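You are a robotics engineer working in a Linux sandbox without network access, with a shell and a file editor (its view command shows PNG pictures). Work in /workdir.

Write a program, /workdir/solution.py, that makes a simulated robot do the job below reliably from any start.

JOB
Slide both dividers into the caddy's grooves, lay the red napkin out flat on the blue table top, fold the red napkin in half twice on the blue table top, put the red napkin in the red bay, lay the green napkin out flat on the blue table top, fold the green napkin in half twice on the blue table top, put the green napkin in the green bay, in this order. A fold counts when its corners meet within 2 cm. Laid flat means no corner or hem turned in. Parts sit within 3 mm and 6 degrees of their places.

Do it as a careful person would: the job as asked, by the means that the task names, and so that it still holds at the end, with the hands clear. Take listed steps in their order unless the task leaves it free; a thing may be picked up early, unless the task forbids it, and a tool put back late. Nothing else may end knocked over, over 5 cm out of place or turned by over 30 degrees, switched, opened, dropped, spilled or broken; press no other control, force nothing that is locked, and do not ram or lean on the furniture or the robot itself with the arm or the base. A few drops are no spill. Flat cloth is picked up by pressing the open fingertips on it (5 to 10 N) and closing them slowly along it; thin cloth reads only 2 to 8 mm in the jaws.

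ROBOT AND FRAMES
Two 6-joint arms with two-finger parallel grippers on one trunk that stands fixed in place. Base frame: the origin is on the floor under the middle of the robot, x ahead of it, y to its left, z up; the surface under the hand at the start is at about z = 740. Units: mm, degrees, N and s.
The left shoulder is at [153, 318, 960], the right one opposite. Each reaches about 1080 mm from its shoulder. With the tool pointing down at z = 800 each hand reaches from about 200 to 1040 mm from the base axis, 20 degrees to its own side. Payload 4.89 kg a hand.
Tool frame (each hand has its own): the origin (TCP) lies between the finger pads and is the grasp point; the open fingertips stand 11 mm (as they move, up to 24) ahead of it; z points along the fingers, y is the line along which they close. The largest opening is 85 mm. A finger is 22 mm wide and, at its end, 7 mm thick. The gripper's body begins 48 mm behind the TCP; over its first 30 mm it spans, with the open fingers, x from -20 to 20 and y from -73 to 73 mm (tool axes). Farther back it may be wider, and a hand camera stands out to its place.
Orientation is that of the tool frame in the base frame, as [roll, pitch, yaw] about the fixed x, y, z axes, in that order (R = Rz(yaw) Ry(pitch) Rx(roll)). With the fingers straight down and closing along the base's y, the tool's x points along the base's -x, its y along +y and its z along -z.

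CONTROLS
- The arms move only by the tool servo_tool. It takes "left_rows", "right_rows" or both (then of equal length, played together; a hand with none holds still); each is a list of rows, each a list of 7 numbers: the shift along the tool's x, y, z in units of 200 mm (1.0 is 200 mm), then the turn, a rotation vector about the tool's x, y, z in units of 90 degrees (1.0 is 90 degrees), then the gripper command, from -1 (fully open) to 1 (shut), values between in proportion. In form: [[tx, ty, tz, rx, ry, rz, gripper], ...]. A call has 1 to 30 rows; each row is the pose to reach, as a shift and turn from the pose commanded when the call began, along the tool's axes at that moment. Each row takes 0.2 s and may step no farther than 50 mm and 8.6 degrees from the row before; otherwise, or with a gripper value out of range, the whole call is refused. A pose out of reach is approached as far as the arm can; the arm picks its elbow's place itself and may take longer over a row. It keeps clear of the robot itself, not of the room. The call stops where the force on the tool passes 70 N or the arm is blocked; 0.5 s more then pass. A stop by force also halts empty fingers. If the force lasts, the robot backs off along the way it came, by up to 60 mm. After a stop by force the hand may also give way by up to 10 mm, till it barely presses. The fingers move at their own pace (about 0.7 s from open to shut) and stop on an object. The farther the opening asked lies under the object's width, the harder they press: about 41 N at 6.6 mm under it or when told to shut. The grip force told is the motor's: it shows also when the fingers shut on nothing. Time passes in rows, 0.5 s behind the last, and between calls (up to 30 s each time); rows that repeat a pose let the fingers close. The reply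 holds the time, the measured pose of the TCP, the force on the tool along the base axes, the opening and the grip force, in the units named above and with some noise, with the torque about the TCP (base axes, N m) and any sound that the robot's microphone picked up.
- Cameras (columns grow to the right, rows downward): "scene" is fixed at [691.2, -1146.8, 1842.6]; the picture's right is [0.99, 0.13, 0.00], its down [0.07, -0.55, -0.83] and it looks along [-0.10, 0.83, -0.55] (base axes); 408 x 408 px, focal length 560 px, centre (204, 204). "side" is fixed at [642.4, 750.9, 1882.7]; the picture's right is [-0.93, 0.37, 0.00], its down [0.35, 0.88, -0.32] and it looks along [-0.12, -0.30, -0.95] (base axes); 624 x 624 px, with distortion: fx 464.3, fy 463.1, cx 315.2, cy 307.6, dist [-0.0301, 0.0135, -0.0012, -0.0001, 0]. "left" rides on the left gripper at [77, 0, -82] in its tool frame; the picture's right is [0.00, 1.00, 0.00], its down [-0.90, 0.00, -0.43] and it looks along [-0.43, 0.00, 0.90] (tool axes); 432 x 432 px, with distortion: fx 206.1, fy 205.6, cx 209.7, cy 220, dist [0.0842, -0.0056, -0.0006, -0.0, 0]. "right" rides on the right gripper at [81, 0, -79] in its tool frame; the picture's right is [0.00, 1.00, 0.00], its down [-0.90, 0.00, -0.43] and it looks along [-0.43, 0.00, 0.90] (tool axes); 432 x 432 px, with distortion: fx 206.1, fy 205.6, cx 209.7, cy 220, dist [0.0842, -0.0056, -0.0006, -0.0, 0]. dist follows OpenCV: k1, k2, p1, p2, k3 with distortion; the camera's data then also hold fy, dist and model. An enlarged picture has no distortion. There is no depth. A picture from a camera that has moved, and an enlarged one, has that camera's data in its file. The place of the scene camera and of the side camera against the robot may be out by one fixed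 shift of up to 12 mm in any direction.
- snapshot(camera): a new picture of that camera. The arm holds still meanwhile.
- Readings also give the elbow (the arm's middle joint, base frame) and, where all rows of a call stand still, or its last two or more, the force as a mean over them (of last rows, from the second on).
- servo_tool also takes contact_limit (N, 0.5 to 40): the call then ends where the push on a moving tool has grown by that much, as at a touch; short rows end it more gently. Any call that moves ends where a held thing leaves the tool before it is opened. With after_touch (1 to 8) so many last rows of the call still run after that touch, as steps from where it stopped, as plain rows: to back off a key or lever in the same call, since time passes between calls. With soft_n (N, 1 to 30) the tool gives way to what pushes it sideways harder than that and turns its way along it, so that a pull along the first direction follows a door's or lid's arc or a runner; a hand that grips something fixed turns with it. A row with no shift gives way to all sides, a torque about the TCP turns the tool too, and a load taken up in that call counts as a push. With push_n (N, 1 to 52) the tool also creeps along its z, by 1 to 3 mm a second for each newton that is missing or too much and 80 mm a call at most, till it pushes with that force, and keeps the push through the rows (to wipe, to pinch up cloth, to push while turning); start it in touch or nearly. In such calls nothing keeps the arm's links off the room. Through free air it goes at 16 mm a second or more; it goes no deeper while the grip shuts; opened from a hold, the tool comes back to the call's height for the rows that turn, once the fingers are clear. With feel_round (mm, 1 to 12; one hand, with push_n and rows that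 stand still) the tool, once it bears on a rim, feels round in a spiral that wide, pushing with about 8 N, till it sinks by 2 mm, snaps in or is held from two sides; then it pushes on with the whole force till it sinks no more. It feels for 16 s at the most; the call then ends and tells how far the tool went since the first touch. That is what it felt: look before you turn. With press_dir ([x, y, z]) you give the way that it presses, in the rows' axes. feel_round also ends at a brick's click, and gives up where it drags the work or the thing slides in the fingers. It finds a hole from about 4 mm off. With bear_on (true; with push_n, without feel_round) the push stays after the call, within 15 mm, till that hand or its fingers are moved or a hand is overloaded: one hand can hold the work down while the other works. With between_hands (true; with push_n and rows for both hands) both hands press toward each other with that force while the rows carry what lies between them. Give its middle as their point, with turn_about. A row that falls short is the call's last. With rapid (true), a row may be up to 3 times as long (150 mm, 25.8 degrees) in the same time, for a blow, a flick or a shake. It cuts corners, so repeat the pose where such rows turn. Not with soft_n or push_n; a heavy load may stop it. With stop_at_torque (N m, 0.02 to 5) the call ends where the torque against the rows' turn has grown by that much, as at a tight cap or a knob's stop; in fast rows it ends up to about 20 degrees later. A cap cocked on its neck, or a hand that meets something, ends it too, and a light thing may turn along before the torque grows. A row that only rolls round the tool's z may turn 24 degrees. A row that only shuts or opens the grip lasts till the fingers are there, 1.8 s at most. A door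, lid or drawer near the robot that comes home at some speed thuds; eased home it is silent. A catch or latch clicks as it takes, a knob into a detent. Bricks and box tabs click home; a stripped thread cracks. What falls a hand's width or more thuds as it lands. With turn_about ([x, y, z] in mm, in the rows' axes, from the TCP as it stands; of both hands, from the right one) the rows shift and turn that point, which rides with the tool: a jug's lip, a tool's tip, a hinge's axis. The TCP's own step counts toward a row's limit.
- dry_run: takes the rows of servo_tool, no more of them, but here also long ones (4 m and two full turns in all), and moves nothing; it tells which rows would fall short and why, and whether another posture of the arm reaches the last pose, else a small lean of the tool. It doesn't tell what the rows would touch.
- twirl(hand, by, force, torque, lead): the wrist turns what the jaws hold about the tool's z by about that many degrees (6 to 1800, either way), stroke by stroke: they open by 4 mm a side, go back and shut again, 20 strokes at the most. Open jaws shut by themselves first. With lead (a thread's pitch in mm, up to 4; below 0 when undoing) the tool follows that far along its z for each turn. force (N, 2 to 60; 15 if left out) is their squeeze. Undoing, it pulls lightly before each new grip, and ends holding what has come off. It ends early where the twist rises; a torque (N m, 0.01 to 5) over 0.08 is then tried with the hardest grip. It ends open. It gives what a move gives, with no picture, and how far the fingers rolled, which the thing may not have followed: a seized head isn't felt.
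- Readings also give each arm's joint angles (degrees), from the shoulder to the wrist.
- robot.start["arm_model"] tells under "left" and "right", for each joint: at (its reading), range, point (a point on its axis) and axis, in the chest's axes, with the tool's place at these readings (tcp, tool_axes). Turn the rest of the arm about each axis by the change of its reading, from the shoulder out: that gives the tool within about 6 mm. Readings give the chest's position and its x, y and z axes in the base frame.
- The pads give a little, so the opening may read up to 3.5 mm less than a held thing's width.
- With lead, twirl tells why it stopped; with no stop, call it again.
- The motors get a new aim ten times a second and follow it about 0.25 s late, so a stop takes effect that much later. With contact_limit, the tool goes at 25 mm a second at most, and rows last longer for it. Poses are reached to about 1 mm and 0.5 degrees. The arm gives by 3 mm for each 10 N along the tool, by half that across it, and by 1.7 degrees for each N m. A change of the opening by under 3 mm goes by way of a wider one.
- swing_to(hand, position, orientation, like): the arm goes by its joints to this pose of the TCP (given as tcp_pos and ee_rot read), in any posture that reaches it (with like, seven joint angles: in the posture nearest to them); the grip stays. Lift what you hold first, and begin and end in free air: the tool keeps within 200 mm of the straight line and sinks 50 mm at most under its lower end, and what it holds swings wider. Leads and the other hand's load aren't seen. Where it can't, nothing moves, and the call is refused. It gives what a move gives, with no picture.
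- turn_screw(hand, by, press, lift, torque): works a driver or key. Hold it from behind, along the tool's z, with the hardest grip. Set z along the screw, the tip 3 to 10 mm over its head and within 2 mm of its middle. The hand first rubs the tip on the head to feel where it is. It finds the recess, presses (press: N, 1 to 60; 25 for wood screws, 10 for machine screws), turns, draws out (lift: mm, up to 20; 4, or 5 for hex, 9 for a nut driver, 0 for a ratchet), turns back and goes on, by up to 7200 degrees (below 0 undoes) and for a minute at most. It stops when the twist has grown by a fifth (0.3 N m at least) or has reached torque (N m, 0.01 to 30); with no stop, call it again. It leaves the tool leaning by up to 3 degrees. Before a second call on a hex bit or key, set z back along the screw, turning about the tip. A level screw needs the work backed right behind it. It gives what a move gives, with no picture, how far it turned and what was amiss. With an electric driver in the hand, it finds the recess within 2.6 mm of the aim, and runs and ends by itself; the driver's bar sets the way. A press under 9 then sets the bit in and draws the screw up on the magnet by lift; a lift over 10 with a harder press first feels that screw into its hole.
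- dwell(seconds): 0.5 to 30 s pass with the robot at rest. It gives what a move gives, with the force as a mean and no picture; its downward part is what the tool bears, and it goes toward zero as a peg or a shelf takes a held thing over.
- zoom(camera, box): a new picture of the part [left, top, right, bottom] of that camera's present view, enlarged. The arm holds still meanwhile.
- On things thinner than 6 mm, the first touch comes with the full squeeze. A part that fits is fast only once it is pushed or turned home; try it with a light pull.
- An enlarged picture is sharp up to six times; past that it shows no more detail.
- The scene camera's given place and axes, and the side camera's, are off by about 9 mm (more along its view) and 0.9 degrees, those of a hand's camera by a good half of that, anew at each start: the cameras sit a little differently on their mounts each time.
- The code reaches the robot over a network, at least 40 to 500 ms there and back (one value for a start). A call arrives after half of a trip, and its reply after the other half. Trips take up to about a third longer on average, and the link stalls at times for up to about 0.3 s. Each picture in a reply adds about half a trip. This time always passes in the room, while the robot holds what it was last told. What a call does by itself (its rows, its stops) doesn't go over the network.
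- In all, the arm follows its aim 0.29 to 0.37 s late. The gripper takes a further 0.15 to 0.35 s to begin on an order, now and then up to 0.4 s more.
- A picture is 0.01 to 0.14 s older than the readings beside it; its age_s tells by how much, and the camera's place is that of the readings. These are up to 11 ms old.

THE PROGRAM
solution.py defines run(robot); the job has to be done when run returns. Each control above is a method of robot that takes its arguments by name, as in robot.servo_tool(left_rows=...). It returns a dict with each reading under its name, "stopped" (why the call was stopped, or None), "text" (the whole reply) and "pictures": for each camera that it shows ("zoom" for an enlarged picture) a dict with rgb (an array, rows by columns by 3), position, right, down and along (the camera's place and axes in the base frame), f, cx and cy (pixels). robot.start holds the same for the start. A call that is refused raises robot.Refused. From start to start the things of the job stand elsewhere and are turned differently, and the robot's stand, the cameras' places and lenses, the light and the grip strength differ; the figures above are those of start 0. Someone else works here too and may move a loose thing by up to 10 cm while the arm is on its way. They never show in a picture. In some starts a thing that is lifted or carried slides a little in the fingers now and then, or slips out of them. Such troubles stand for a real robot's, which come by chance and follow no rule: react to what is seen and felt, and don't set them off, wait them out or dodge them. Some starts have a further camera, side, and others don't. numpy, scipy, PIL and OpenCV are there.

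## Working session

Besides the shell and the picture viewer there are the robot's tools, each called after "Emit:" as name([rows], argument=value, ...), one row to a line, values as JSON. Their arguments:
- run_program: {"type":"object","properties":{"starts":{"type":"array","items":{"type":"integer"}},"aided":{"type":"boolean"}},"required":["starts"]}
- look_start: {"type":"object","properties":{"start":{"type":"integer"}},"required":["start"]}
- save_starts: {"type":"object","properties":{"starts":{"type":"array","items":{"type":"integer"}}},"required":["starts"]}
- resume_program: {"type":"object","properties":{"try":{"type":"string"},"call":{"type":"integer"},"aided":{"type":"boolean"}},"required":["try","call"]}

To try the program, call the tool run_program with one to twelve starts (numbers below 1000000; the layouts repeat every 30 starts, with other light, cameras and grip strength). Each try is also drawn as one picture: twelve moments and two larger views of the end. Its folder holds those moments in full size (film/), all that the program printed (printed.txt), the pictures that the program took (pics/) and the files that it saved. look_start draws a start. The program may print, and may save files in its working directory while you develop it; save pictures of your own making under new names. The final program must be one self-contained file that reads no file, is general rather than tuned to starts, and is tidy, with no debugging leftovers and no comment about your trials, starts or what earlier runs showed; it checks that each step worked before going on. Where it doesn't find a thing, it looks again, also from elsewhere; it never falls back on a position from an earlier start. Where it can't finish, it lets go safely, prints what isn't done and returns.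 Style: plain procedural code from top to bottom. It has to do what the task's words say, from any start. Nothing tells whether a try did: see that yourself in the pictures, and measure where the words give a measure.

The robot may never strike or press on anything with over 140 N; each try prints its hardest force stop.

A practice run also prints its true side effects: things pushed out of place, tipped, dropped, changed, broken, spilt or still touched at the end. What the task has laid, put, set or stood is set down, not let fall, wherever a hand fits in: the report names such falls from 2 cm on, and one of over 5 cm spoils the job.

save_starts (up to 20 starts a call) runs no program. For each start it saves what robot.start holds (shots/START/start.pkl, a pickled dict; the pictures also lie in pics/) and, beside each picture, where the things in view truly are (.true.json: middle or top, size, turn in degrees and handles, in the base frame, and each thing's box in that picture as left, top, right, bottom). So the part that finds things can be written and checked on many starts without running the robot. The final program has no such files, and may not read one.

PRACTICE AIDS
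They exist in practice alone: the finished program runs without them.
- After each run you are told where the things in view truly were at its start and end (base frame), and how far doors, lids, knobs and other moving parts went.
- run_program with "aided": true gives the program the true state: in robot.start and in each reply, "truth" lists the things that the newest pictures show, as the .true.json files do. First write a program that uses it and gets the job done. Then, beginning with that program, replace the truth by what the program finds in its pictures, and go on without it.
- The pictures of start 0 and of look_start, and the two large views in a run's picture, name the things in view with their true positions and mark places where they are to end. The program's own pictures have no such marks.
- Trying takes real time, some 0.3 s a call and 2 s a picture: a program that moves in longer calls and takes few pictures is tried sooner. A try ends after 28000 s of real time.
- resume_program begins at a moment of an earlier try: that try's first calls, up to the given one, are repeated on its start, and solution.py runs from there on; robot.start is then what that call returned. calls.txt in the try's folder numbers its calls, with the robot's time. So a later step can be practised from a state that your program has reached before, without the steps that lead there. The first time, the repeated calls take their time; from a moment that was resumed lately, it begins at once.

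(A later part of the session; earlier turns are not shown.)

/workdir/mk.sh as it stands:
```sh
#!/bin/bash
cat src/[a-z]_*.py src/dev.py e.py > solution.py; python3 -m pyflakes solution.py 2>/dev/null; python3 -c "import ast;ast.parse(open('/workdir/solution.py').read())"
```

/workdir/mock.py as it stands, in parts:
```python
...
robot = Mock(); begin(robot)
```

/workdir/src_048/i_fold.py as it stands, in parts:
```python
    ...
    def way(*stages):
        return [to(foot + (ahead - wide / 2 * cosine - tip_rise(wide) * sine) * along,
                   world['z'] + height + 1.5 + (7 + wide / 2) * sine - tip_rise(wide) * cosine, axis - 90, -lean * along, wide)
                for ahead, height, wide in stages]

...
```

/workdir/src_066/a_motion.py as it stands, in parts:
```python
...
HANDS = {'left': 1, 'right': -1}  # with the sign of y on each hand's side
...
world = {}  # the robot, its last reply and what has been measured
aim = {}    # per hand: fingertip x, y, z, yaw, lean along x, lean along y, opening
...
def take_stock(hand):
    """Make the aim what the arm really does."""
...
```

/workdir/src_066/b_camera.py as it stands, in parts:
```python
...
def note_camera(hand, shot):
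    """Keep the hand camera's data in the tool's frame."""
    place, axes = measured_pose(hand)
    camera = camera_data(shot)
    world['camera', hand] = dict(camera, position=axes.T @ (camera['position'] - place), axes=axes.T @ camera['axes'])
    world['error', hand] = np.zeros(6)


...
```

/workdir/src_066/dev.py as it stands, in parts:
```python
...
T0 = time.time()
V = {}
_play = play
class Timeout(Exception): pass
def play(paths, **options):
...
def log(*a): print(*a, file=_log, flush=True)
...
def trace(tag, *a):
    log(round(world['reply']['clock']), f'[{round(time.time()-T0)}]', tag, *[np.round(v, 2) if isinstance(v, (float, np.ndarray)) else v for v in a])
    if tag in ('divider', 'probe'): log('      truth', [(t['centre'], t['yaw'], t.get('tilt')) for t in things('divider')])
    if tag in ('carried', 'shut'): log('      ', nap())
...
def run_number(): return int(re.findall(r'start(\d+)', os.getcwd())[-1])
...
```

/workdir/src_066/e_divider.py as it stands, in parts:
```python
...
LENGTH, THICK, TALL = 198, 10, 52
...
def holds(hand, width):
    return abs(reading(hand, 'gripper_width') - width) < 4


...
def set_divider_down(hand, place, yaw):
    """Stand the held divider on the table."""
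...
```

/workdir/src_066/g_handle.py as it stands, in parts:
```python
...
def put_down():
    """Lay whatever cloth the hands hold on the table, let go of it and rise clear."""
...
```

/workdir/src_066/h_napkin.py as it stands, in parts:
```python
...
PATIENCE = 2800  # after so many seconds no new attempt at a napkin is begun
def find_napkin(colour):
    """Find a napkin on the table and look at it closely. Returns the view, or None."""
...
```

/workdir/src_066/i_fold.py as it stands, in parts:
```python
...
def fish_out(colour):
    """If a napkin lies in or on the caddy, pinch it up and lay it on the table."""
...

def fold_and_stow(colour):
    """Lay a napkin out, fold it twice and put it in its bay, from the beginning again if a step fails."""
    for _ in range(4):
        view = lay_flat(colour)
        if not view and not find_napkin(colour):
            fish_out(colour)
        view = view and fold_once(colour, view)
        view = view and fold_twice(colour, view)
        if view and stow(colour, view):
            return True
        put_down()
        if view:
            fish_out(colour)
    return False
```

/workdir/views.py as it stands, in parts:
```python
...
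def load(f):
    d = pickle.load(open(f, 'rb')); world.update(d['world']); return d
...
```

```bash
cd /workdir && python3 - <<'EOF'
import re
s=open('src/i_fold.py').read()
i=s.index('def fold_and_stow(colour):')
s=s[:i].rstrip('\n')+'\n\n\n'
open('src/i_fold.py','w').write(s)
open('src/j_job.py','w').write('''# ---------------------------------------------------------------- the job

def tried(step, *arguments):
    """The result of a step, or None if it broke off with an error."""
    try:
        return step(*arguments)
    except Exception as error:
        print(f'{step.__name__} broke off: {error!r}')
        import traceback; trace('ERROR', traceback.format_exc())
        for hand in HANDS:
            take_stock(hand)
        return None


def fold_and_stow(colour):
    """Lay a napkin out, fold it twice and put it in its bay, from the beginning again if a step fails."""
    for _ in range(6):
        flat = tried(lay_flat, colour)
        strip = flat and tried(fold_once, colour, flat)
        packet = strip and tried(fold_twice, colour, strip)
        if packet and tried(stow, colour, packet):
            return True
        put_down()
        if world['reply']['clock'] > PATIENCE:
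            break
        if packet or not find_napkin(colour):
            fish_out(colour)
    return False


def clear_hands():
    """Set down whatever the hands still hold and take them out of the way."""
    for hand in HANDS:
        if aim[hand][6] < 5 and holds(hand, THICK):
            set_divider_down(hand, (540, 330), -90 * HANDS[hand])
    put_down()


def run(robot):
    world['robot'], world['reply'] = robot, robot.start
    for hand in HANDS:
        take_stock(hand)
        note_camera(hand, robot.start['pictures'][hand])
    steps = [('find the table and the caddy', find_bearings),
             ('slide a divider into the groove beside the red bay', fit_divider, 'red', []),
             ('slide a divider into the groove beside the green bay', fit_divider, 'green', ['red']),
             ('lay out, fold and stow the red napkin', fold_and_stow, 'red'),
             ('lay out, fold and stow the green napkin', fold_and_stow, 'green')]
    while steps and tried(*steps[0][1:]):
        print('Done:', steps.pop(0)[0])
    tried(clear_hands)
    for step in steps:
        print('Not done:', step[0])
''')
d=open('src/dev.py').read()
d=d.replace('class Timeout(Exception)','class Timeout(BaseException)')
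if not d.startswith('\n'): d='\n\n'+d
open('src/dev.py','w').write(d)
open('e.py','w').write('''_run, _fold_and_stow, _fit_divider = run, fold_and_stow, fit_divider
def fold_and_stow(colour):
    V['colour'] = colour; log('VARIANT', V)
    ok = _fold_and_stow(colour); trace('note', 'DONE' if ok else 'FAILED'); V[colour] = ok
    return ok
def fit_divider(colour, home):
    ok = _fit_divider(colour, home); trace('fitted', colour, ok)
    return ok
def run(robot):
    n = run_number(); V['wall'] = 4400
    try:
        _run(robot)
        if V.get('green') and n % 2 == 0 and time.time() - T0 < 3900:
            log('VARIANT', V); trace('note', 'EXTRA'); fish_out('red' if False else 'green'); fold_and_stow('green')
    except Timeout: print('cap')
''')
EOF
sed -i "s/fish_out('red' if False else 'green')/fish_out('green')/" e.py; ./mk.sh; cat /tmp/t2.py; cat /tmp/p.py; cat brief.py
```

```text
exec(open('/workdir/mock.py').read())
print(find_bearings(), world['caddy'], world['table'], robot.t)
robot.bars=[]; robot.held=2; colour=V['colour']='red'
robot.polys=[(572,367,3,300,300,colour)]; view=lay_flat(colour); print(bool(view))
robot.polys=[(548,367,-2,153,303,colour)]; view=fold_once(colour,view); print(bool(view),robot.t)
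_look=look
def look(hand,colour,centre,size,yaw=0):
    robot.polys=[(458,718,1,303,153,colour)] if size==360 else [(530,718,1,153,153,colour)]
    return _look(hand,colour,centre,size,yaw)
view=fold_twice(colour,view); print(bool(view), robot.t)
def look(hand,colour,centre,size,yaw=0):
    robot.polys=[(400,735,45,153,153,colour)]
    return _look(hand,colour,centre,size,yaw)
robot.held=3.5; print(stow(colour,view), robot.t)
import re,glob,numpy as np,sys
for f in sorted(glob.glob('/workdir/runs/0[56]*_start*/log.txt')):
    run=f.split('/')[3]
    if int(run[:3])<int(sys.argv[1]): continue
    L=open(f,errors='ignore').read().split('\n'); line=''
    for i,l in enumerate(L):
        if 'VIEW' in l and '_flat' in l:
            try: c=np.array(eval(L[i+1].strip())[0])
            except Exception: continue
            m=c[:,:2].mean(0); order=[int(np.argmax((c[:,:2]-m)@d)) for d in ((-1,1),(-1,-1),(1,-1),(1,1))]
            flat='flat z(NL,NR,FR,FL)=%s top%d'%((c[order,2]-741).tolist(), eval(L[i+1].strip())[2]-741)
        st=re.match(r'STATE \d+ (strip|packet|bay) (\[\[.*\]\]) ([\d.]+) ([\d.]+)',l)
        if st:
            c=np.array(eval(st[2])); D=lambda c:np.sort(np.linalg.norm(c[:,None]-c,axis=2)[np.triu_indices(4,1)])
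            if st[1]=='strip':
                if line: print(line)
                line='%s %-42s strip %2d/%2d'%(run,flat,D(c)[1],D(c[:,:2])[1])
            else: line+=' | %s %2d/%2d z%s'%(st[1][0],D(c)[-1],D(c[:,:2])[-1],(c[order,2]-(741 if st[1]=='packet' else 747)).tolist())
    if line: print(line)
import sys,re,glob,numpy as np
starts=sys.argv[2:] or sorted((int(d.split('start')[1]) for d in glob.glob(f'/workdir/runs/{sys.argv[1]}_start*')))
for s in starts:
    on=False; out=[]
    L=open(f'/workdir/runs/{sys.argv[1]}_start{s}/log.txt').read().split('\n')
    for i,l in enumerate(L):
        if l.startswith('VARIANT'): on=True; out.append(f'\n#{s}'+re.findall(r"'colour': '(\w)",l)[0]); continue
        if not on: continue
        m=re.match(r'(\d+) \[\d+\] (.*)',l)
        if 'STOP' in l: out.append('STOP:'+('slip' if 'left the tool' in l else 'force' if 'force on' in l else 'reach '+''.join((re.findall(r'(\w+) hand out.*?\(row \d+: ([^(;]*)',l)+[('?',)])[0])[:30] if 'reach' in l else l[:60]))
        st=re.match(r'STATE \d+ (strip|packet|bay) (\[\[.*\]\]) ([\d.]+)',l)
        if st:
            c=np.array(eval(st[2])); d=np.sort(np.linalg.norm(c[:,None]-c,axis=2)[np.triu_indices(4,1)])
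            out.append('<%d,%d>'%(d[0],d[1]) if st[1]=='strip' else '<<%d>>'%d[-1])
        if not m: continue
        t=m[2]
        if t.startswith('VIEW'):
            n=t.split()[1]
            if 'corner' not in n: out.append(('\n     ' if 'heap' in n and not out[-1].startswith('\n') else '')+n[:7]+(f'@{m[1]}' if 'heap' in n or 'strip' in n else '')+':'+t.split()[2].lstrip('0'))
        elif t.startswith('corner'): out.append('c%s'%(round(float(re.findall(r"'short': ([\d.]+)",t)[0])) if 'short' in t else 'None'))
        elif t.startswith('uncurl'): out.append('U'+t.split()[1])
        elif t.startswith('rubbed'): out.append('R')
        elif t.startswith('note'): out.append(t[5:])
        elif t.startswith('shut') and 0:
            w=[x.split(', ')[2] for x in re.findall(r'\((.*?)\)',t)]
            if float(w[0])<15: out.append('p'+'/'.join(w))
        elif t.startswith('put down'): out.append('PUT')
    print(' '.join(out)[1:])
```

```bash
cd /workdir && cat mock.py | head -90; mkdir -p /tmp/m/start2 && cd /tmp/m/start2 && timeout 500 python3 /tmp/t2.py
```

```text
"""Kinematic mock: runs solution.py's motion code with a drawn planar scene; reports row limits and reach."""
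import sys, os, pickle, numpy as np, cv2
from scipy.spatial.transform import Rotation as R
sys.path.insert(0, '/workdir'); import kin
class Mock:
    class Refused(Exception): pass
    def __init__(s):
        s.start = pickle.load(open('/workdir/shots/0/start.pkl', 'rb')); s.t = 0; s.pose = {}; s.q = {}; s.w = {}; s.held = 2.0; s.cam = {}; s.polys = []; s.bars = [(576, 360, -58, 0), (692, 323, -92, 0)]; s.ik = True
        for h in ('left', 'right'):
            s.pose[h] = (np.array(s.start[h+'_tcp_pos'], float), R.from_euler('xyz', s.start[h+'_ee_rot'], degrees=True).as_matrix()); s.q[h] = np.array(s.start[h+'_joint angles']); s.w[h] = 85
            p = s.start['pictures'][h]; P, A = s.pose[h]; s.cam[h] = (A.T@(np.array(p['position'])-P), A.T@np.array([p['right'], p['down'], p['along']]).T)
    def reply(s, stopped=None):
        r = dict(clock=s.t, text='', stopped=stopped, pictures={})
        for h, (P, A) in s.pose.items():
            r.update({h+'_tcp_pos': P.tolist(), h+'_ee_rot': R.from_matrix(A).as_euler('xyz', degrees=True).tolist(), h+'_force': [0, 0, 7], h+'_ft_torque': [0, 0, 0], h+'_gripper_width': max(s.w[h], s.held), h+'_grip_force': 41, h+'_joint angles': s.q[h].tolist()})
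        return r
    def dwell(s, seconds): s.t += seconds; return s.reply()
    def servo_tool(s, left_rows=None, right_rows=None, **o):
        for h, rows in (('left', left_rows), ('right', right_rows)):
            if not rows: continue
            assert len(rows) <= 30
            P0, A0 = s.pose[h]; bad = None
            for i, r in enumerate(rows):
                P = P0+A0@np.array(r[:3])*200; A = A0@R.from_rotvec(np.array(r[3:6])*90, degrees=True).as_matrix()
                assert np.linalg.norm(P-s.pose[h][0]) <= 50*(3 if o.get('rapid') else 1) and R.from_matrix(A.T@s.pose[h][1]).magnitude() <= np.radians(8.6)*(3 if o.get('rapid') else 1), (h, i)
                s.pose[h] = P, A; s.w[h] = (1-r[6])*42.5
                if s.ik and (i % 3 == 0 or i == len(rows)-1):
                    s.q[h], e, pts = kin.ik(h, P, A, s.q[h])
                    if e > 3 or abs(s.q[h][6]) > 168: bad = (h, round(s.t), P.round(), s.q[h].round(), round(e, 1))
            if bad: print('REACH', *bad)
        if left_rows and right_rows: assert len(left_rows) == len(right_rows)
        s.t += 0.2*len(left_rows or right_rows)+0.8
        return s.reply()
    def zoom(s, camera, box):
        P, A = s.pose[camera]; C, B = P+A@s.cam[camera][0], A@s.cam[camera][1]; k = 432/(box[2]-box[0]); f = 206*k; cx, cy = (210-box[0])*k, (220-box[1])*k
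        u, v = np.meshgrid(np.arange(432)+.5, np.arange(432)+.5); d = np.dstack([(u-cx)/f, (v-cy)/f, np.ones_like(u)])@B.T
        def at(z): return C[:2]+d[..., :2]*(z-C[2])/d[..., 2:]
        im = np.full((432, 432, 3), (190, 130, 80), np.uint8); p = at(740)
        im[((p > (329, -92)) & (p < (887, 852))).all(-1)] = (110, 140, 165)
        p = at(746)-(589, 45); im[(abs(p) < (230, 108)).all(-1)] = (170, 120, 70)
        m = (abs(p[..., 0]) > 34.4) & (abs(p) < (217.7, 95.6)).all(-1); im[m & (p[..., 0] < 0)] = (190, 60, 55); im[m & (p[..., 0] > 0)] = (70, 130, 70)
        for x, y, a, lying in s.bars:
            p = (at(750 if lying else 792)-(x, y))@R.from_euler('z', a, degrees=True).as_matrix()[:2, :2]; im[(abs(p) < (99, 26 if lying else 5)).all(-1)] = (215, 170, 115)
        for x, y, a, sx, sy, col in s.polys:
            p = (at(741)-(x, y))@R.from_euler('z', a, degrees=True).as_matrix()[:2, :2]+(sx/2, sy/2); m = ((p > 0) & (p < (sx, sy))).all(-1); n = ((p//11.54) % 2).sum(-1).astype(int)
            im[m] = np.array({'red': [(235, 220, 205), (220, 175, 160), (190, 80, 70)], 'green': [(235, 225, 205), (180, 195, 165), (85, 135, 80)]}[col])[n[m]]
        s.t += 0.5
        return dict(pictures=dict(zoom=dict(rgb=cv2.GaussianBlur(im, (0, 0), .6), position=C, right=B[:, 0], down=B[:, 1], along=B[:, 2], f=f, cx=cx, cy=cy)))
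os.chdir('/tmp'); exec(open('/workdir/solution.py').read())
robot = Mock(); begin(robot)
True [589.   45.2 746.    0.1] [[331. -88.]
 [880. 848.]] 55.900000000000006
True
True 122.40000000000003
True 174.00000000000006
False 235.9000000000001
```

```bash
cd /workdir && python3 -c "
import pickle,glob,collections
c=collections.Counter()
for f in glob.glob('shots/*/start.pkl'):
    d=pickle.load(open(f,'rb')); c[tuple(sorted(d['pictures'])), 'left_tcp_pos' in d]+=1
print(c)"; tail -22 solution.py
```

```text
Counter({(('left', 'right', 'scene', 'side'), True): 30})
        p = world['fixed'][cam]
        if p is None: continue
        u = project(p, c); half = size * p['f'] / norm(c - p['position']); u = np.clip(u, half, len(p['rgb']) - half)
        shot = world['robot'].zoom(camera=cam, box=[int(v) for v in vec(u - half, u + half)])['pictures']['zoom']
        im = np.ascontiguousarray(shot['rgb'][..., ::-1])
        for i, q in enumerate(t[0] if t else ()): cv2.putText(im, str(i), tuple(int(k) for k in project(camera_data(shot), vec(q)) + (4, 4)), 0, 0.5, (255, 255, 0), 1)
        SNAPS.append(tag); cv2.imwrite(f'snap{len(SNAPS):02d}_{tag}_{cam}.png', im)
_run, _fold_and_stow, _fit_divider = run, fold_and_stow, fit_divider
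def fold_and_stow(colour):
    V['colour'] = colour; log('VARIANT', V)
    ok = _fold_and_stow(colour); trace('note', 'DONE' if ok else 'FAILED'); V[colour] = ok
    return ok
def fit_divider(colour, home):
    ok = _fit_divider(colour, home); trace('fitted', colour, ok)
    return ok
def run(robot):
    n = run_number(); V['wall'] = 4400
    try:
        _run(robot)
        if V.get('green') and n % 2 == 0 and time.time() - T0 < 3900:
            log('VARIANT', V); trace('note', 'EXTRA'); fish_out('green'); fold_and_stow('green')
    except Timeout: print('cap')
```

Emit:
run_program(starts=[132,133,134,135,136,137,138,139,140,141,142,143], aided=true)

```text
start 132: the program ran to its end; ended at 1260 s after 591 calls; force stops 0; side effects: none; picture: runs/066_start132/film.png
truly, at the start (base frame, mm): divider middle [574.0, 332.0, 766.0], turned -111.0 degrees; divider middle [642.0, 319.0, 766.0], turned -88.0 degrees; red napkin middle [475.0, 701.0, 759.0], its own corners [[462.0, 781.0, 741.0], [390.0, 681.0, 764.0], [434.0, 593.0, 741.0], [567.0, 773.0, 741.0]], 31% lying open; blue table top top [608.0, 380.0, 740.0], turned -90.0 degrees; red bay top [463.0, 45.0, 746.0], turned -90.0 degrees; green napkin middle [695.0, 690.0, 757.0], its own corners [[692.0, 796.0, 759.0], [682.0, 703.0, 741.0], [690.0, 562.0, 741.0], [730.0, 737.0, 741.0]], 25% lying open; green bay top [715.0, 45.0, 746.0], turned -90.0 degrees; table caddy middle [589.0, 45.0, 762.0], turned -90.0 degrees; light switch rocker middle [884.0, -200.0, 1143.0], turned to 7.0 degrees (shut -7.0, open 7.0)
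truly, at the end (base frame, mm): divider middle [567.0, 43.0, 772.0], turned -90.0 degrees; divider middle [612.0, 43.0, 772.0], turned -90.0 degrees; red napkin middle [458.0, 42.0, 750.0], its own corners [[386.0, 104.0, 750.0], [389.0, 105.0, 747.0], [392.0, 107.0, 747.0], [388.0, 103.0, 749.0]], 25% lying open; blue table top top [608.0, 380.0, 740.0], turned -90.0 degrees; red bay top [463.0, 42.0, 746.0], turned -90.0 degrees; green napkin middle [714.0, 46.0, 749.0], its own corners [[642.0, 110.0, 754.0], [635.0, 117.0, 747.0], [639.0, 111.0, 748.0], [643.0, 115.0, 748.0]], 26% lying open; green bay top [715.0, 42.0, 746.0], turned -90.0 degrees; table caddy middle [589.0, 42.0, 762.0], turned -90.0 degrees; light switch rocker middle [884.0, -200.0, 1143.0], turned to 7.0 degrees (shut -7.0, open 7.0)
truly, parts that move: light switch rocker turns from -7 (shut) to 7 (open) degrees: 7 at the start, 7 to 7 on the way, 7 at the end
Done: find the table and the caddy
Done: slide a divider into the groove beside the red bay
Done: slide a divider into the groove beside the green bay
Done: lay out, fold and stow the red napkin
Done: lay out, fold and stow the green napkin

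start 133: the program ran to its end; ended at 1116 s after 505 calls; force stops 0; side effects: none; picture: runs/066_start133/film.png
truly, at the start (base frame, mm): divider middle [564.0, 339.0, 766.0], turned -84.0 degrees; divider middle [627.0, 301.0, 766.0], turned -79.0 degrees; red napkin middle [475.0, 701.0, 759.0], its own corners [[462.0, 781.0, 741.0], [390.0, 681.0, 764.0], [434.0, 593.0, 741.0], [567.0, 773.0, 741.0]], 31% lying open; blue table top top [608.0, 380.0, 740.0], turned -90.0 degrees; red bay top [463.0, 45.0, 746.0], turned -90.0 degrees; green napkin middle [695.0, 690.0, 757.0], its own corners [[692.0, 796.0, 759.0], [682.0, 703.0, 741.0], [690.0, 562.0, 741.0], [730.0, 737.0, 741.0]], 25% lying open; green bay top [715.0, 45.0, 746.0], turned -90.0 degrees; table caddy middle [589.0, 45.0, 762.0], turned -90.0 degrees
truly, at the end (base frame, mm): divider middle [566.0, 46.0, 772.0], turned -90.0 degrees; divider middle [610.0, 47.0, 772.0], turned -90.0 degrees; red napkin middle [460.0, 48.0, 749.0], its own corners [[389.0, 116.0, 749.0], [392.0, 126.0, 747.0], [393.0, 123.0, 748.0], [390.0, 122.0, 748.0]], 26% lying open; blue table top top [608.0, 380.0, 740.0], turned -90.0 degrees; red bay top [462.0, 46.0, 746.0], turned -90.0 degrees; green napkin middle [716.0, 50.0, 750.0], its own corners [[640.0, 117.0, 751.0], [662.0, 103.0, 748.0], [644.0, 124.0, 747.0], [642.0, 120.0, 748.0]], 26% lying open; green bay top [714.0, 47.0, 746.0], turned -90.0 degrees
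truly, parts that move: light switch rocker turns from -7 (shut) to 7 (open) degrees: 7 at the start, 7 to 7 on the way, 7 at the end
Done: find the table and the caddy
Done: slide a divider into the groove beside the red bay
Done: slide a divider into the groove beside the green bay
Done: lay out, fold and stow the red napkin
Done: lay out, fold and stow the green napkin

start 134: the program ran to its end; ended at 1380 s after 635 calls; force stops 0; side effects: caddy divider1 is still touched; napkin green is still touched; picture: runs/066_start134/film.png
truly, at the start (base frame, mm): divider middle [595.0, 321.0, 766.0], turned -98.0 degrees; divider middle [680.0, 402.0, 766.0], turned -63.0 degrees; red napkin middle [475.0, 701.0, 759.0], its own corners [[462.0, 781.0, 741.0], [390.0, 681.0, 764.0], [434.0, 593.0, 741.0], [567.0, 773.0, 741.0]], 31% lying open; blue table top top [608.0, 380.0, 740.0], turned -90.0 degrees; red bay top [463.0, 45.0, 746.0], turned -90.0 degrees; green napkin middle [695.0, 690.0, 757.0], its own corners [[692.0, 796.0, 759.0], [682.0, 703.0, 741.0], [690.0, 562.0, 741.0], [730.0, 737.0, 741.0]], 25% lying open; green bay top [715.0, 45.0, 746.0], turned -90.0 degrees; table caddy middle [589.0, 45.0, 762.0], turned -90.0 degrees
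truly, at the end (base frame, mm): divider middle [567.0, 44.0, 772.0], turned -90.0 degrees; divider middle [611.0, 44.0, 772.0], turned -90.0 degrees; red napkin middle [459.0, 47.0, 749.0], its own corners [[389.0, 111.0, 755.0], [385.0, 122.0, 748.0], [387.0, 118.0, 748.0], [390.0, 114.0, 750.0]], 27% lying open; blue table top top [608.0, 380.0, 740.0], turned -90.0 degrees; red bay top [463.0, 45.0, 746.0], turned -90.0 degrees; green napkin middle [715.0, 47.0, 752.0], its own corners [[656.0, 100.0, 796.0], [660.0, 101.0, 791.0], [662.0, 104.0, 792.0], [661.0, 102.0, 788.0]], 25% lying open; green bay top [715.0, 45.0, 746.0], turned -90.0 degrees; table caddy middle [589.0, 45.0, 762.0], turned -90.0 degrees
truly, parts that move: light switch rocker turns from -7 (shut) to 7 (open) degrees: 7 at the start, 7 to 7 on the way, 7 at the end
Done: find the table and the caddy
Done: slide a divider into the groove beside the red bay
Done: slide a divider into the groove beside the green bay
Done: lay out, fold and stow the red napkin
cap

start 135: the program ran to its end; ended at 1218 s after 546 calls; force stops 0; side effects: none; picture: runs/066_start135/film.png
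truly, at the start (base frame, mm): divider middle [561.0, 316.0, 766.0], turned -89.0 degrees; divider middle [643.0, 269.0, 766.0], turned -89.0 degrees; red napkin middle [475.0, 701.0, 759.0], its own corners [[462.0, 781.0, 741.0], [390.0, 681.0, 764.0], [434.0, 593.0, 741.0], [567.0, 773.0, 741.0]], 31% lying open; blue table top top [608.0, 380.0, 740.0], turned -90.0 degrees; red bay top [463.0, 45.0, 746.0], turned -90.0 degrees; green napkin middle [695.0, 690.0, 757.0], its own corners [[692.0, 796.0, 759.0], [682.0, 703.0, 741.0], [690.0, 562.0, 741.0], [730.0, 737.0, 741.0]], 25% lying open; green bay top [715.0, 45.0, 746.0], turned -90.0 degrees; table caddy middle [589.0, 45.0, 762.0], turned -90.0 degrees; light switch rocker middle [884.0, -200.0, 1143.0], turned to 7.0 degrees (shut -7.0, open 7.0)
truly, at the end (base frame, mm): divider middle [566.0, 45.0, 772.0], turned -90.0 degrees; divider middle [611.0, 46.0, 772.0], turned -90.0 degrees; red napkin middle [462.0, 50.0, 749.0], its own corners [[395.0, 115.0, 750.0], [383.0, 116.0, 747.0], [385.0, 114.0, 748.0], [390.0, 123.0, 749.0]], 27% lying open; blue table top top [608.0, 380.0, 740.0], turned -90.0 degrees; red bay top [462.0, 45.0, 746.0], turned -90.0 degrees; green napkin middle [713.0, 49.0, 749.0], its own corners [[642.0, 116.0, 754.0], [636.0, 114.0, 748.0], [638.0, 116.0, 748.0], [644.0, 121.0, 748.0]], 27% lying open; green bay top [714.0, 46.0, 746.0], turned -90.0 degrees
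truly, parts that move: light switch rocker turns from -7 (shut) to 7 (open) degrees: 7 at the start, 7 to 7 on the way, 7 at the end
Done: find the table and the caddy
Done: slide a divider into the groove beside the red bay
Done: slide a divider into the groove beside the green bay
Done: lay out, fold and stow the red napkin
Done: lay out, fold and stow the green napkin

start 136: the program ran to its end; ended at 1413 s after 649 calls; force stops 0; side effects: none; picture: runs/066_start136/film.png
truly, at the start (base frame, mm): divider middle [599.0, 335.0, 766.0], turned -80.0 degrees; divider middle [688.0, 300.0, 766.0], turned -100.0 degrees; red napkin middle [475.0, 701.0, 759.0], its own corners [[462.0, 781.0, 741.0], [390.0, 681.0, 764.0], [434.0, 593.0, 741.0], [567.0, 773.0, 741.0]], 31% lying open; blue table top top [608.0, 380.0, 740.0], turned -90.0 degrees; red bay top [463.0, 45.0, 746.0], turned -90.0 degrees; green napkin middle [695.0, 690.0, 757.0], its own corners [[692.0, 796.0, 759.0], [682.0, 703.0, 741.0], [690.0, 562.0, 741.0], [730.0, 737.0, 741.0]], 25% lying open; green bay top [715.0, 45.0, 746.0], turned -90.0 degrees; table caddy middle [589.0, 45.0, 762.0], turned -90.0 degrees
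truly, at the end (base frame, mm): divider middle [567.0, 44.0, 772.0], turned -90.0 degrees; divider middle [611.0, 45.0, 772.0], turned -90.0 degrees; red napkin middle [457.0, 45.0, 750.0], its own corners [[389.0, 113.0, 751.0], [390.0, 119.0, 747.0], [392.0, 120.0, 747.0], [390.0, 112.0, 748.0]], 26% lying open; blue table top top [608.0, 380.0, 740.0], turned -90.0 degrees; red bay top [463.0, 45.0, 746.0], turned -90.0 degrees; green napkin middle [541.0, 364.0, 742.0], its own corners [[471.0, 518.0, 741.0], [470.0, 214.0, 741.0], [477.0, 214.0, 742.0], [473.0, 515.0, 742.0]], 52% lying open; green bay top [715.0, 45.0, 746.0], turned -90.0 degrees
Done: find the table and the caddy
Done: slide a divider into the groove beside the red bay
Done: slide a divider into the groove beside the green bay
Done: lay out, fold and stow the red napkin
Done: lay out, fold and stow the green napkin
cap

start 137: the program ran to its end; ended at 1212 s after 541 calls; force stops 0; side effects: none; picture: runs/066_start137/film.png
truly, at the start (base frame, mm): divider middle [601.0, 302.0, 766.0], turned -90.0 degrees; divider middle [686.0, 345.0, 766.0], turned -95.0 degrees; red napkin middle [475.0, 701.0, 759.0], its own corners [[462.0, 781.0, 741.0], [390.0, 681.0, 764.0], [434.0, 593.0, 741.0], [567.0, 773.0, 741.0]], 31% lying open; blue table top top [608.0, 380.0, 740.0], turned -90.0 degrees; red bay top [463.0, 45.0, 746.0], turned -90.0 degrees; green napkin middle [695.0, 690.0, 757.0], its own corners [[692.0, 796.0, 759.0], [682.0, 703.0, 741.0], [690.0, 562.0, 741.0], [730.0, 737.0, 741.0]], 25% lying open; green bay top [715.0, 45.0, 746.0], turned -90.0 degrees; table caddy middle [589.0, 45.0, 762.0], turned -90.0 degrees; light switch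 rocker middle [884.0, -200.0, 1143.0], turned to 7.0 degrees (shut -7.0, open 7.0)
truly, at the end (base frame, mm): divider middle [567.0, 44.0, 772.0], turned -90.0 degrees; divider middle [612.0, 45.0, 772.0], turned -90.0 degrees; red napkin middle [469.0, 44.0, 749.0], its own corners [[396.0, 110.0, 752.0], [390.0, 109.0, 747.0], [391.0, 109.0, 748.0], [399.0, 113.0, 752.0]], 27% lying open; blue table top top [608.0, 380.0, 740.0], turned -90.0 degrees; red bay top [463.0, 44.0, 746.0], turned -90.0 degrees; green napkin middle [451.0, 720.0, 742.0], its own corners [[600.0, 790.0, 748.0], [303.0, 786.0, 736.0], [298.0, 784.0, 733.0], [598.0, 789.0, 741.0]], 48% lying open; green bay top [715.0, 44.0, 746.0], turned -90.0 degrees; folded blue t-shirt middle [591.0, 1039.0, 750.0], turned -91.0 degrees; folded blue t-shirt middle [599.0, 1036.0, 771.0], turned -89.0 degrees
truly, parts that move: light switch rocker turns from -7 (shut) to 7 (open) degrees: 7 at the start, 7 to 7 on the way, 7 at the end
Done: find the table and the caddy
Done: slide a divider into the groove beside the red bay
Done: slide a divider into the groove beside the green bay
Done: lay out, fold and stow the red napkin
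cap

start 138: the program ran to its end; ended at 1247 s after 566 calls; force stops 0; side effects: none; picture: runs/066_start138/film.png
truly, at the start (base frame, mm): divider middle [566.0, 296.0, 766.0], turned -96.0 degrees; divider middle [649.0, 297.0, 766.0], turned -111.0 degrees; red napkin middle [475.0, 701.0, 759.0], its own corners [[462.0, 781.0, 741.0], [390.0, 681.0, 764.0], [434.0, 593.0, 741.0], [567.0, 773.0, 741.0]], 31% lying open; blue table top top [608.0, 380.0, 740.0], turned -90.0 degrees; red bay top [463.0, 45.0, 746.0], turned -90.0 degrees; green napkin middle [695.0, 690.0, 757.0], its own corners [[692.0, 796.0, 759.0], [682.0, 703.0, 741.0], [690.0, 562.0, 741.0], [730.0, 737.0, 741.0]], 25% lying open; green bay top [715.0, 45.0, 746.0], turned -90.0 degrees; table caddy middle [589.0, 45.0, 762.0], turned -90.0 degrees
truly, at the end (base frame, mm): divider middle [565.0, 47.0, 772.0], turned -90.0 degrees; divider middle [610.0, 47.0, 772.0], turned -90.0 degrees; red napkin middle [461.0, 46.0, 751.0], its own corners [[393.0, 112.0, 750.0], [396.0, 111.0, 747.0], [393.0, 112.0, 747.0], [391.0, 112.0, 748.0]], 26% lying open; blue table top top [608.0, 380.0, 740.0], turned -90.0 degrees; red bay top [461.0, 46.0, 746.0], turned -90.0 degrees; green napkin middle [710.0, 45.0, 749.0], its own corners [[638.0, 119.0, 747.0], [639.0, 120.0, 747.0], [642.0, 122.0, 749.0], [643.0, 113.0, 750.0]], 25% lying open; green bay top [713.0, 47.0, 746.0], turned -90.0 degrees; table caddy middle [587.0, 46.0, 762.0], turned -90.0 degrees
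Done: find the table and the caddy
Done: slide a divider into the groove beside the red bay
Done: slide a divider into the groove beside the green bay
Done: lay out, fold and stow the red napkin
Done: lay out, fold and stow the green napkin

start 139: the program ran to its end; ended at 1065 s after 520 calls; force stops 0; side effects: none; picture: runs/066_start139/film.png
truly, at the start (base frame, mm): divider middle [589.0, 355.0, 766.0], turned -69.0 degrees; divider middle [691.0, 359.0, 766.0], turned -69.0 degrees; red napkin middle [474.0, 701.0, 759.0], its own corners [[462.0, 781.0, 741.0], [390.0, 682.0, 764.0], [434.0, 594.0, 741.0], [567.0, 773.0, 741.0]], 31% lying open; blue table top top [608.0, 380.0, 740.0], turned -90.0 degrees; red bay top [463.0, 45.0, 746.0], turned -90.0 degrees; green napkin middle [695.0, 691.0, 757.0], its own corners [[692.0, 796.0, 759.0], [681.0, 703.0, 741.0], [689.0, 562.0, 741.0], [729.0, 737.0, 741.0]], 25% lying open; green bay top [715.0, 45.0, 746.0], turned -90.0 degrees; table caddy middle [589.0, 45.0, 762.0], turned -90.0 degrees
truly, at the end (base frame, mm): divider middle [567.0, 44.0, 772.0], turned -90.0 degrees; divider middle [611.0, 46.0, 772.0], turned -90.0 degrees; red napkin middle [464.0, 45.0, 751.0], its own corners [[399.0, 113.0, 759.0], [400.0, 118.0, 747.0], [402.0, 114.0, 748.0], [400.0, 115.0, 749.0]], 25% lying open; blue table top top [608.0, 380.0, 740.0], turned -90.0 degrees; red bay top [463.0, 45.0, 746.0], turned -90.0 degrees; green napkin middle [711.0, 44.0, 751.0], its own corners [[644.0, 111.0, 755.0], [644.0, 112.0, 749.0], [646.0, 115.0, 751.0], [644.0, 114.0, 752.0]], 25% lying open; green bay top [715.0, 45.0, 746.0], turned -90.0 degrees
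Done: find the table and the caddy
Done: slide a divider into the groove beside the red bay
Done: slide a divider into the groove beside the green bay
Done: lay out, fold and stow the red napkin
Done: lay out, fold and stow the green napkin

start 140: the program ran to its end; ended at 1301 s after 619 calls; force stops 0; side effects: none; picture: runs/066_start140/film.png
truly, at the start (base frame, mm): divider middle [619.0, 345.0, 766.0], turned -98.0 degrees; divider middle [553.0, 311.0, 766.0], turned -80.0 degrees; red napkin middle [475.0, 701.0, 759.0], its own corners [[462.0, 781.0, 741.0], [390.0, 681.0, 764.0], [434.0, 593.0, 741.0], [567.0, 773.0, 741.0]], 31% lying open; blue table top top [608.0, 380.0, 740.0], turned -90.0 degrees; red bay top [463.0, 45.0, 746.0], turned -90.0 degrees; green napkin middle [695.0, 690.0, 757.0], its own corners [[692.0, 796.0, 759.0], [682.0, 703.0, 741.0], [690.0, 562.0, 741.0], [730.0, 737.0, 741.0]], 25% lying open; green bay top [715.0, 45.0, 746.0], turned -90.0 degrees; table caddy middle [589.0, 45.0, 762.0], turned -90.0 degrees
truly, at the end (base frame, mm): divider middle [610.0, 47.0, 772.0], turned -90.0 degrees; divider middle [565.0, 46.0, 772.0], turned -90.0 degrees; red napkin middle [464.0, 47.0, 752.0], its own corners [[392.0, 116.0, 749.0], [395.0, 119.0, 747.0], [397.0, 117.0, 748.0], [392.0, 120.0, 748.0]], 25% lying open; blue table top top [608.0, 380.0, 740.0], turned -90.0 degrees; red bay top [461.0, 46.0, 746.0], turned -90.0 degrees; green napkin middle [625.0, 383.0, 744.0], its own corners [[753.0, 234.0, 741.0], [574.0, 451.0, 741.0], [466.0, 501.0, 741.0], [765.0, 487.0, 741.0]], 61% lying open; green bay top [713.0, 46.0, 746.0], turned -90.0 degrees
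truly, parts that move: light switch rocker turns from -7 (shut) to 7 (open) degrees: 7 at the start, 7 to 7 on the way, 7 at the end
Done: find the table and the caddy
Done: slide a divider into the groove beside the red bay
Done: slide a divider into the groove beside the green bay
Done: lay out, fold and stow the red napkin
Done: lay out, fold and stow the green napkin
cap

start 141: the program ran to its end; ended at 1233 s after 463 calls; force stops 0; side effects: napkin green is still touched; picture: runs/066_start141/film.png
truly, at the start (base frame, mm): divider middle [595.0, 299.0, 766.0], turned -75.0 degrees; divider middle [697.0, 354.0, 766.0], turned -88.0 degrees; red napkin middle [475.0, 701.0, 759.0], its own corners [[462.0, 781.0, 741.0], [390.0, 681.0, 764.0], [434.0, 593.0, 741.0], [567.0, 773.0, 741.0]], 31% lying open; blue table top top [608.0, 380.0, 740.0], turned -90.0 degrees; red bay top [463.0, 45.0, 746.0], turned -90.0 degrees; green napkin middle [695.0, 690.0, 757.0], its own corners [[692.0, 796.0, 759.0], [682.0, 703.0, 741.0], [690.0, 562.0, 741.0], [730.0, 737.0, 741.0]], 25% lying open; green bay top [715.0, 45.0, 746.0], turned -90.0 degrees; table caddy middle [589.0, 45.0, 762.0], turned -90.0 degrees
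truly, at the end (base frame, mm): divider middle [566.0, 46.0, 772.0], turned -90.0 degrees; divider middle [610.0, 44.0, 772.0], turned -90.0 degrees; red napkin middle [463.0, 47.0, 749.0], its own corners [[389.0, 114.0, 758.0], [391.0, 119.0, 747.0], [391.0, 117.0, 748.0], [388.0, 114.0, 748.0]], 26% lying open; blue table top top [608.0, 380.0, 740.0], turned -90.0 degrees; red bay top [462.0, 44.0, 746.0], turned -90.0 degrees; green napkin middle [396.0, 261.0, 1042.0], its own corners [[389.0, 278.0, 986.0], [399.0, 318.0, 890.0], [354.0, 316.0, 951.0], [433.0, 250.0, 1092.0]], 12% lying open; green bay top [714.0, 45.0, 746.0], turned -90.0 degrees
Done: find the table and the caddy
Done: slide a divider into the groove beside the red bay
Done: slide a divider into the groove beside the green bay
Done: lay out, fold and stow the red napkin
cap

start 142: the program ran to its end; ended at 1374 s after 588 calls; force stops 0; side effects: napkin green is still touched; picture: runs/066_start142/film.png
truly, at the start (base frame, mm): divider middle [593.0, 271.0, 766.0], turned -97.0 degrees; divider middle [651.0, 321.0, 766.0], turned -89.0 degrees; red napkin middle [475.0, 701.0, 759.0], its own corners [[462.0, 781.0, 741.0], [390.0, 681.0, 764.0], [434.0, 593.0, 741.0], [567.0, 773.0, 741.0]], 31% lying open; blue table top top [608.0, 380.0, 740.0], turned -90.0 degrees; red bay top [463.0, 45.0, 746.0], turned -90.0 degrees; green napkin middle [695.0, 690.0, 757.0], its own corners [[692.0, 796.0, 759.0], [682.0, 703.0, 741.0], [690.0, 562.0, 741.0], [730.0, 737.0, 741.0]], 25% lying open; green bay top [715.0, 45.0, 746.0], turned -90.0 degrees; table caddy middle [589.0, 45.0, 762.0], turned -90.0 degrees
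truly, at the end (base frame, mm): divider middle [566.0, 44.0, 772.0], turned -90.0 degrees; divider middle [611.0, 45.0, 772.0], turned -90.0 degrees; red napkin middle [457.0, 48.0, 750.0], its own corners [[387.0, 110.0, 750.0], [387.0, 115.0, 747.0], [390.0, 118.0, 748.0], [387.0, 114.0, 748.0]], 25% lying open; blue table top top [608.0, 380.0, 740.0], turned -90.0 degrees; red bay top [463.0, 45.0, 746.0], turned -90.0 degrees; green napkin middle [565.0, 376.0, 748.0], its own corners [[551.0, 349.0, 749.0], [456.0, 232.0, 760.0], [560.0, 415.0, 741.0], [693.0, 492.0, 741.0]], 59% lying open; green bay top [715.0, 45.0, 746.0], turned -90.0 degrees; table caddy middle [589.0, 45.0, 762.0], turned -90.0 degrees
Done: find the table and the caddy
Done: slide a divider into the groove beside the red bay
Done: slide a divider into the groove beside the green bay
Done: lay out, fold and stow the red napkin
Done: lay out, fold and stow the green napkin
cap

start 143: the program ran to its end; ended at 678 s after 299 calls; force stops 0; side effects: none; picture: runs/066_start143/film.png
truly, at the start (base frame, mm): divider middle [604.0, 288.0, 766.0], turned -88.0 degrees; divider middle [690.0, 375.0, 766.0], turned -107.0 degrees; red napkin middle [475.0, 701.0, 759.0], its own corners [[462.0, 781.0, 741.0], [390.0, 681.0, 764.0], [434.0, 593.0, 741.0], [567.0, 773.0, 741.0]], 31% lying open; blue table top top [608.0, 380.0, 740.0], turned -90.0 degrees; red bay top [463.0, 45.0, 746.0], turned -90.0 degrees; green napkin middle [695.0, 690.0, 757.0], its own corners [[692.0, 796.0, 759.0], [682.0, 703.0, 741.0], [690.0, 562.0, 741.0], [730.0, 737.0, 741.0]], 25% lying open; green bay top [715.0, 45.0, 746.0], turned -90.0 degrees; table caddy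 middle [589.0, 45.0, 762.0], turned -90.0 degrees
truly, at the end (base frame, mm): divider middle [567.0, 44.0, 772.0], turned -90.0 degrees; divider middle [611.0, 13.0, 795.0], turned -90.0 degrees; red napkin middle [475.0, 701.0, 759.0], its own corners [[462.0, 781.0, 741.0], [390.0, 681.0, 764.0], [434.0, 593.0, 741.0], [567.0, 773.0, 741.0]], 31% lying open; blue table top top [608.0, 380.0, 740.0], turned -90.0 degrees; red bay top [462.0, 43.0, 746.0], turned -90.0 degrees; green napkin middle [695.0, 690.0, 757.0], its own corners [[692.0, 796.0, 759.0], [682.0, 703.0, 741.0], [690.0, 562.0, 741.0], [730.0, 737.0, 741.0]], 25% lying open; green bay top [714.0, 44.0, 746.0], turned -90.0 degrees
Done: find the table and the caddy
Done: slide a divider into the groove beside the red bay
Not done: slide a divider into the groove beside the green bay
Not done: lay out, fold and stow the red napkin
Not done: lay out, fold and stow the green napkin
```

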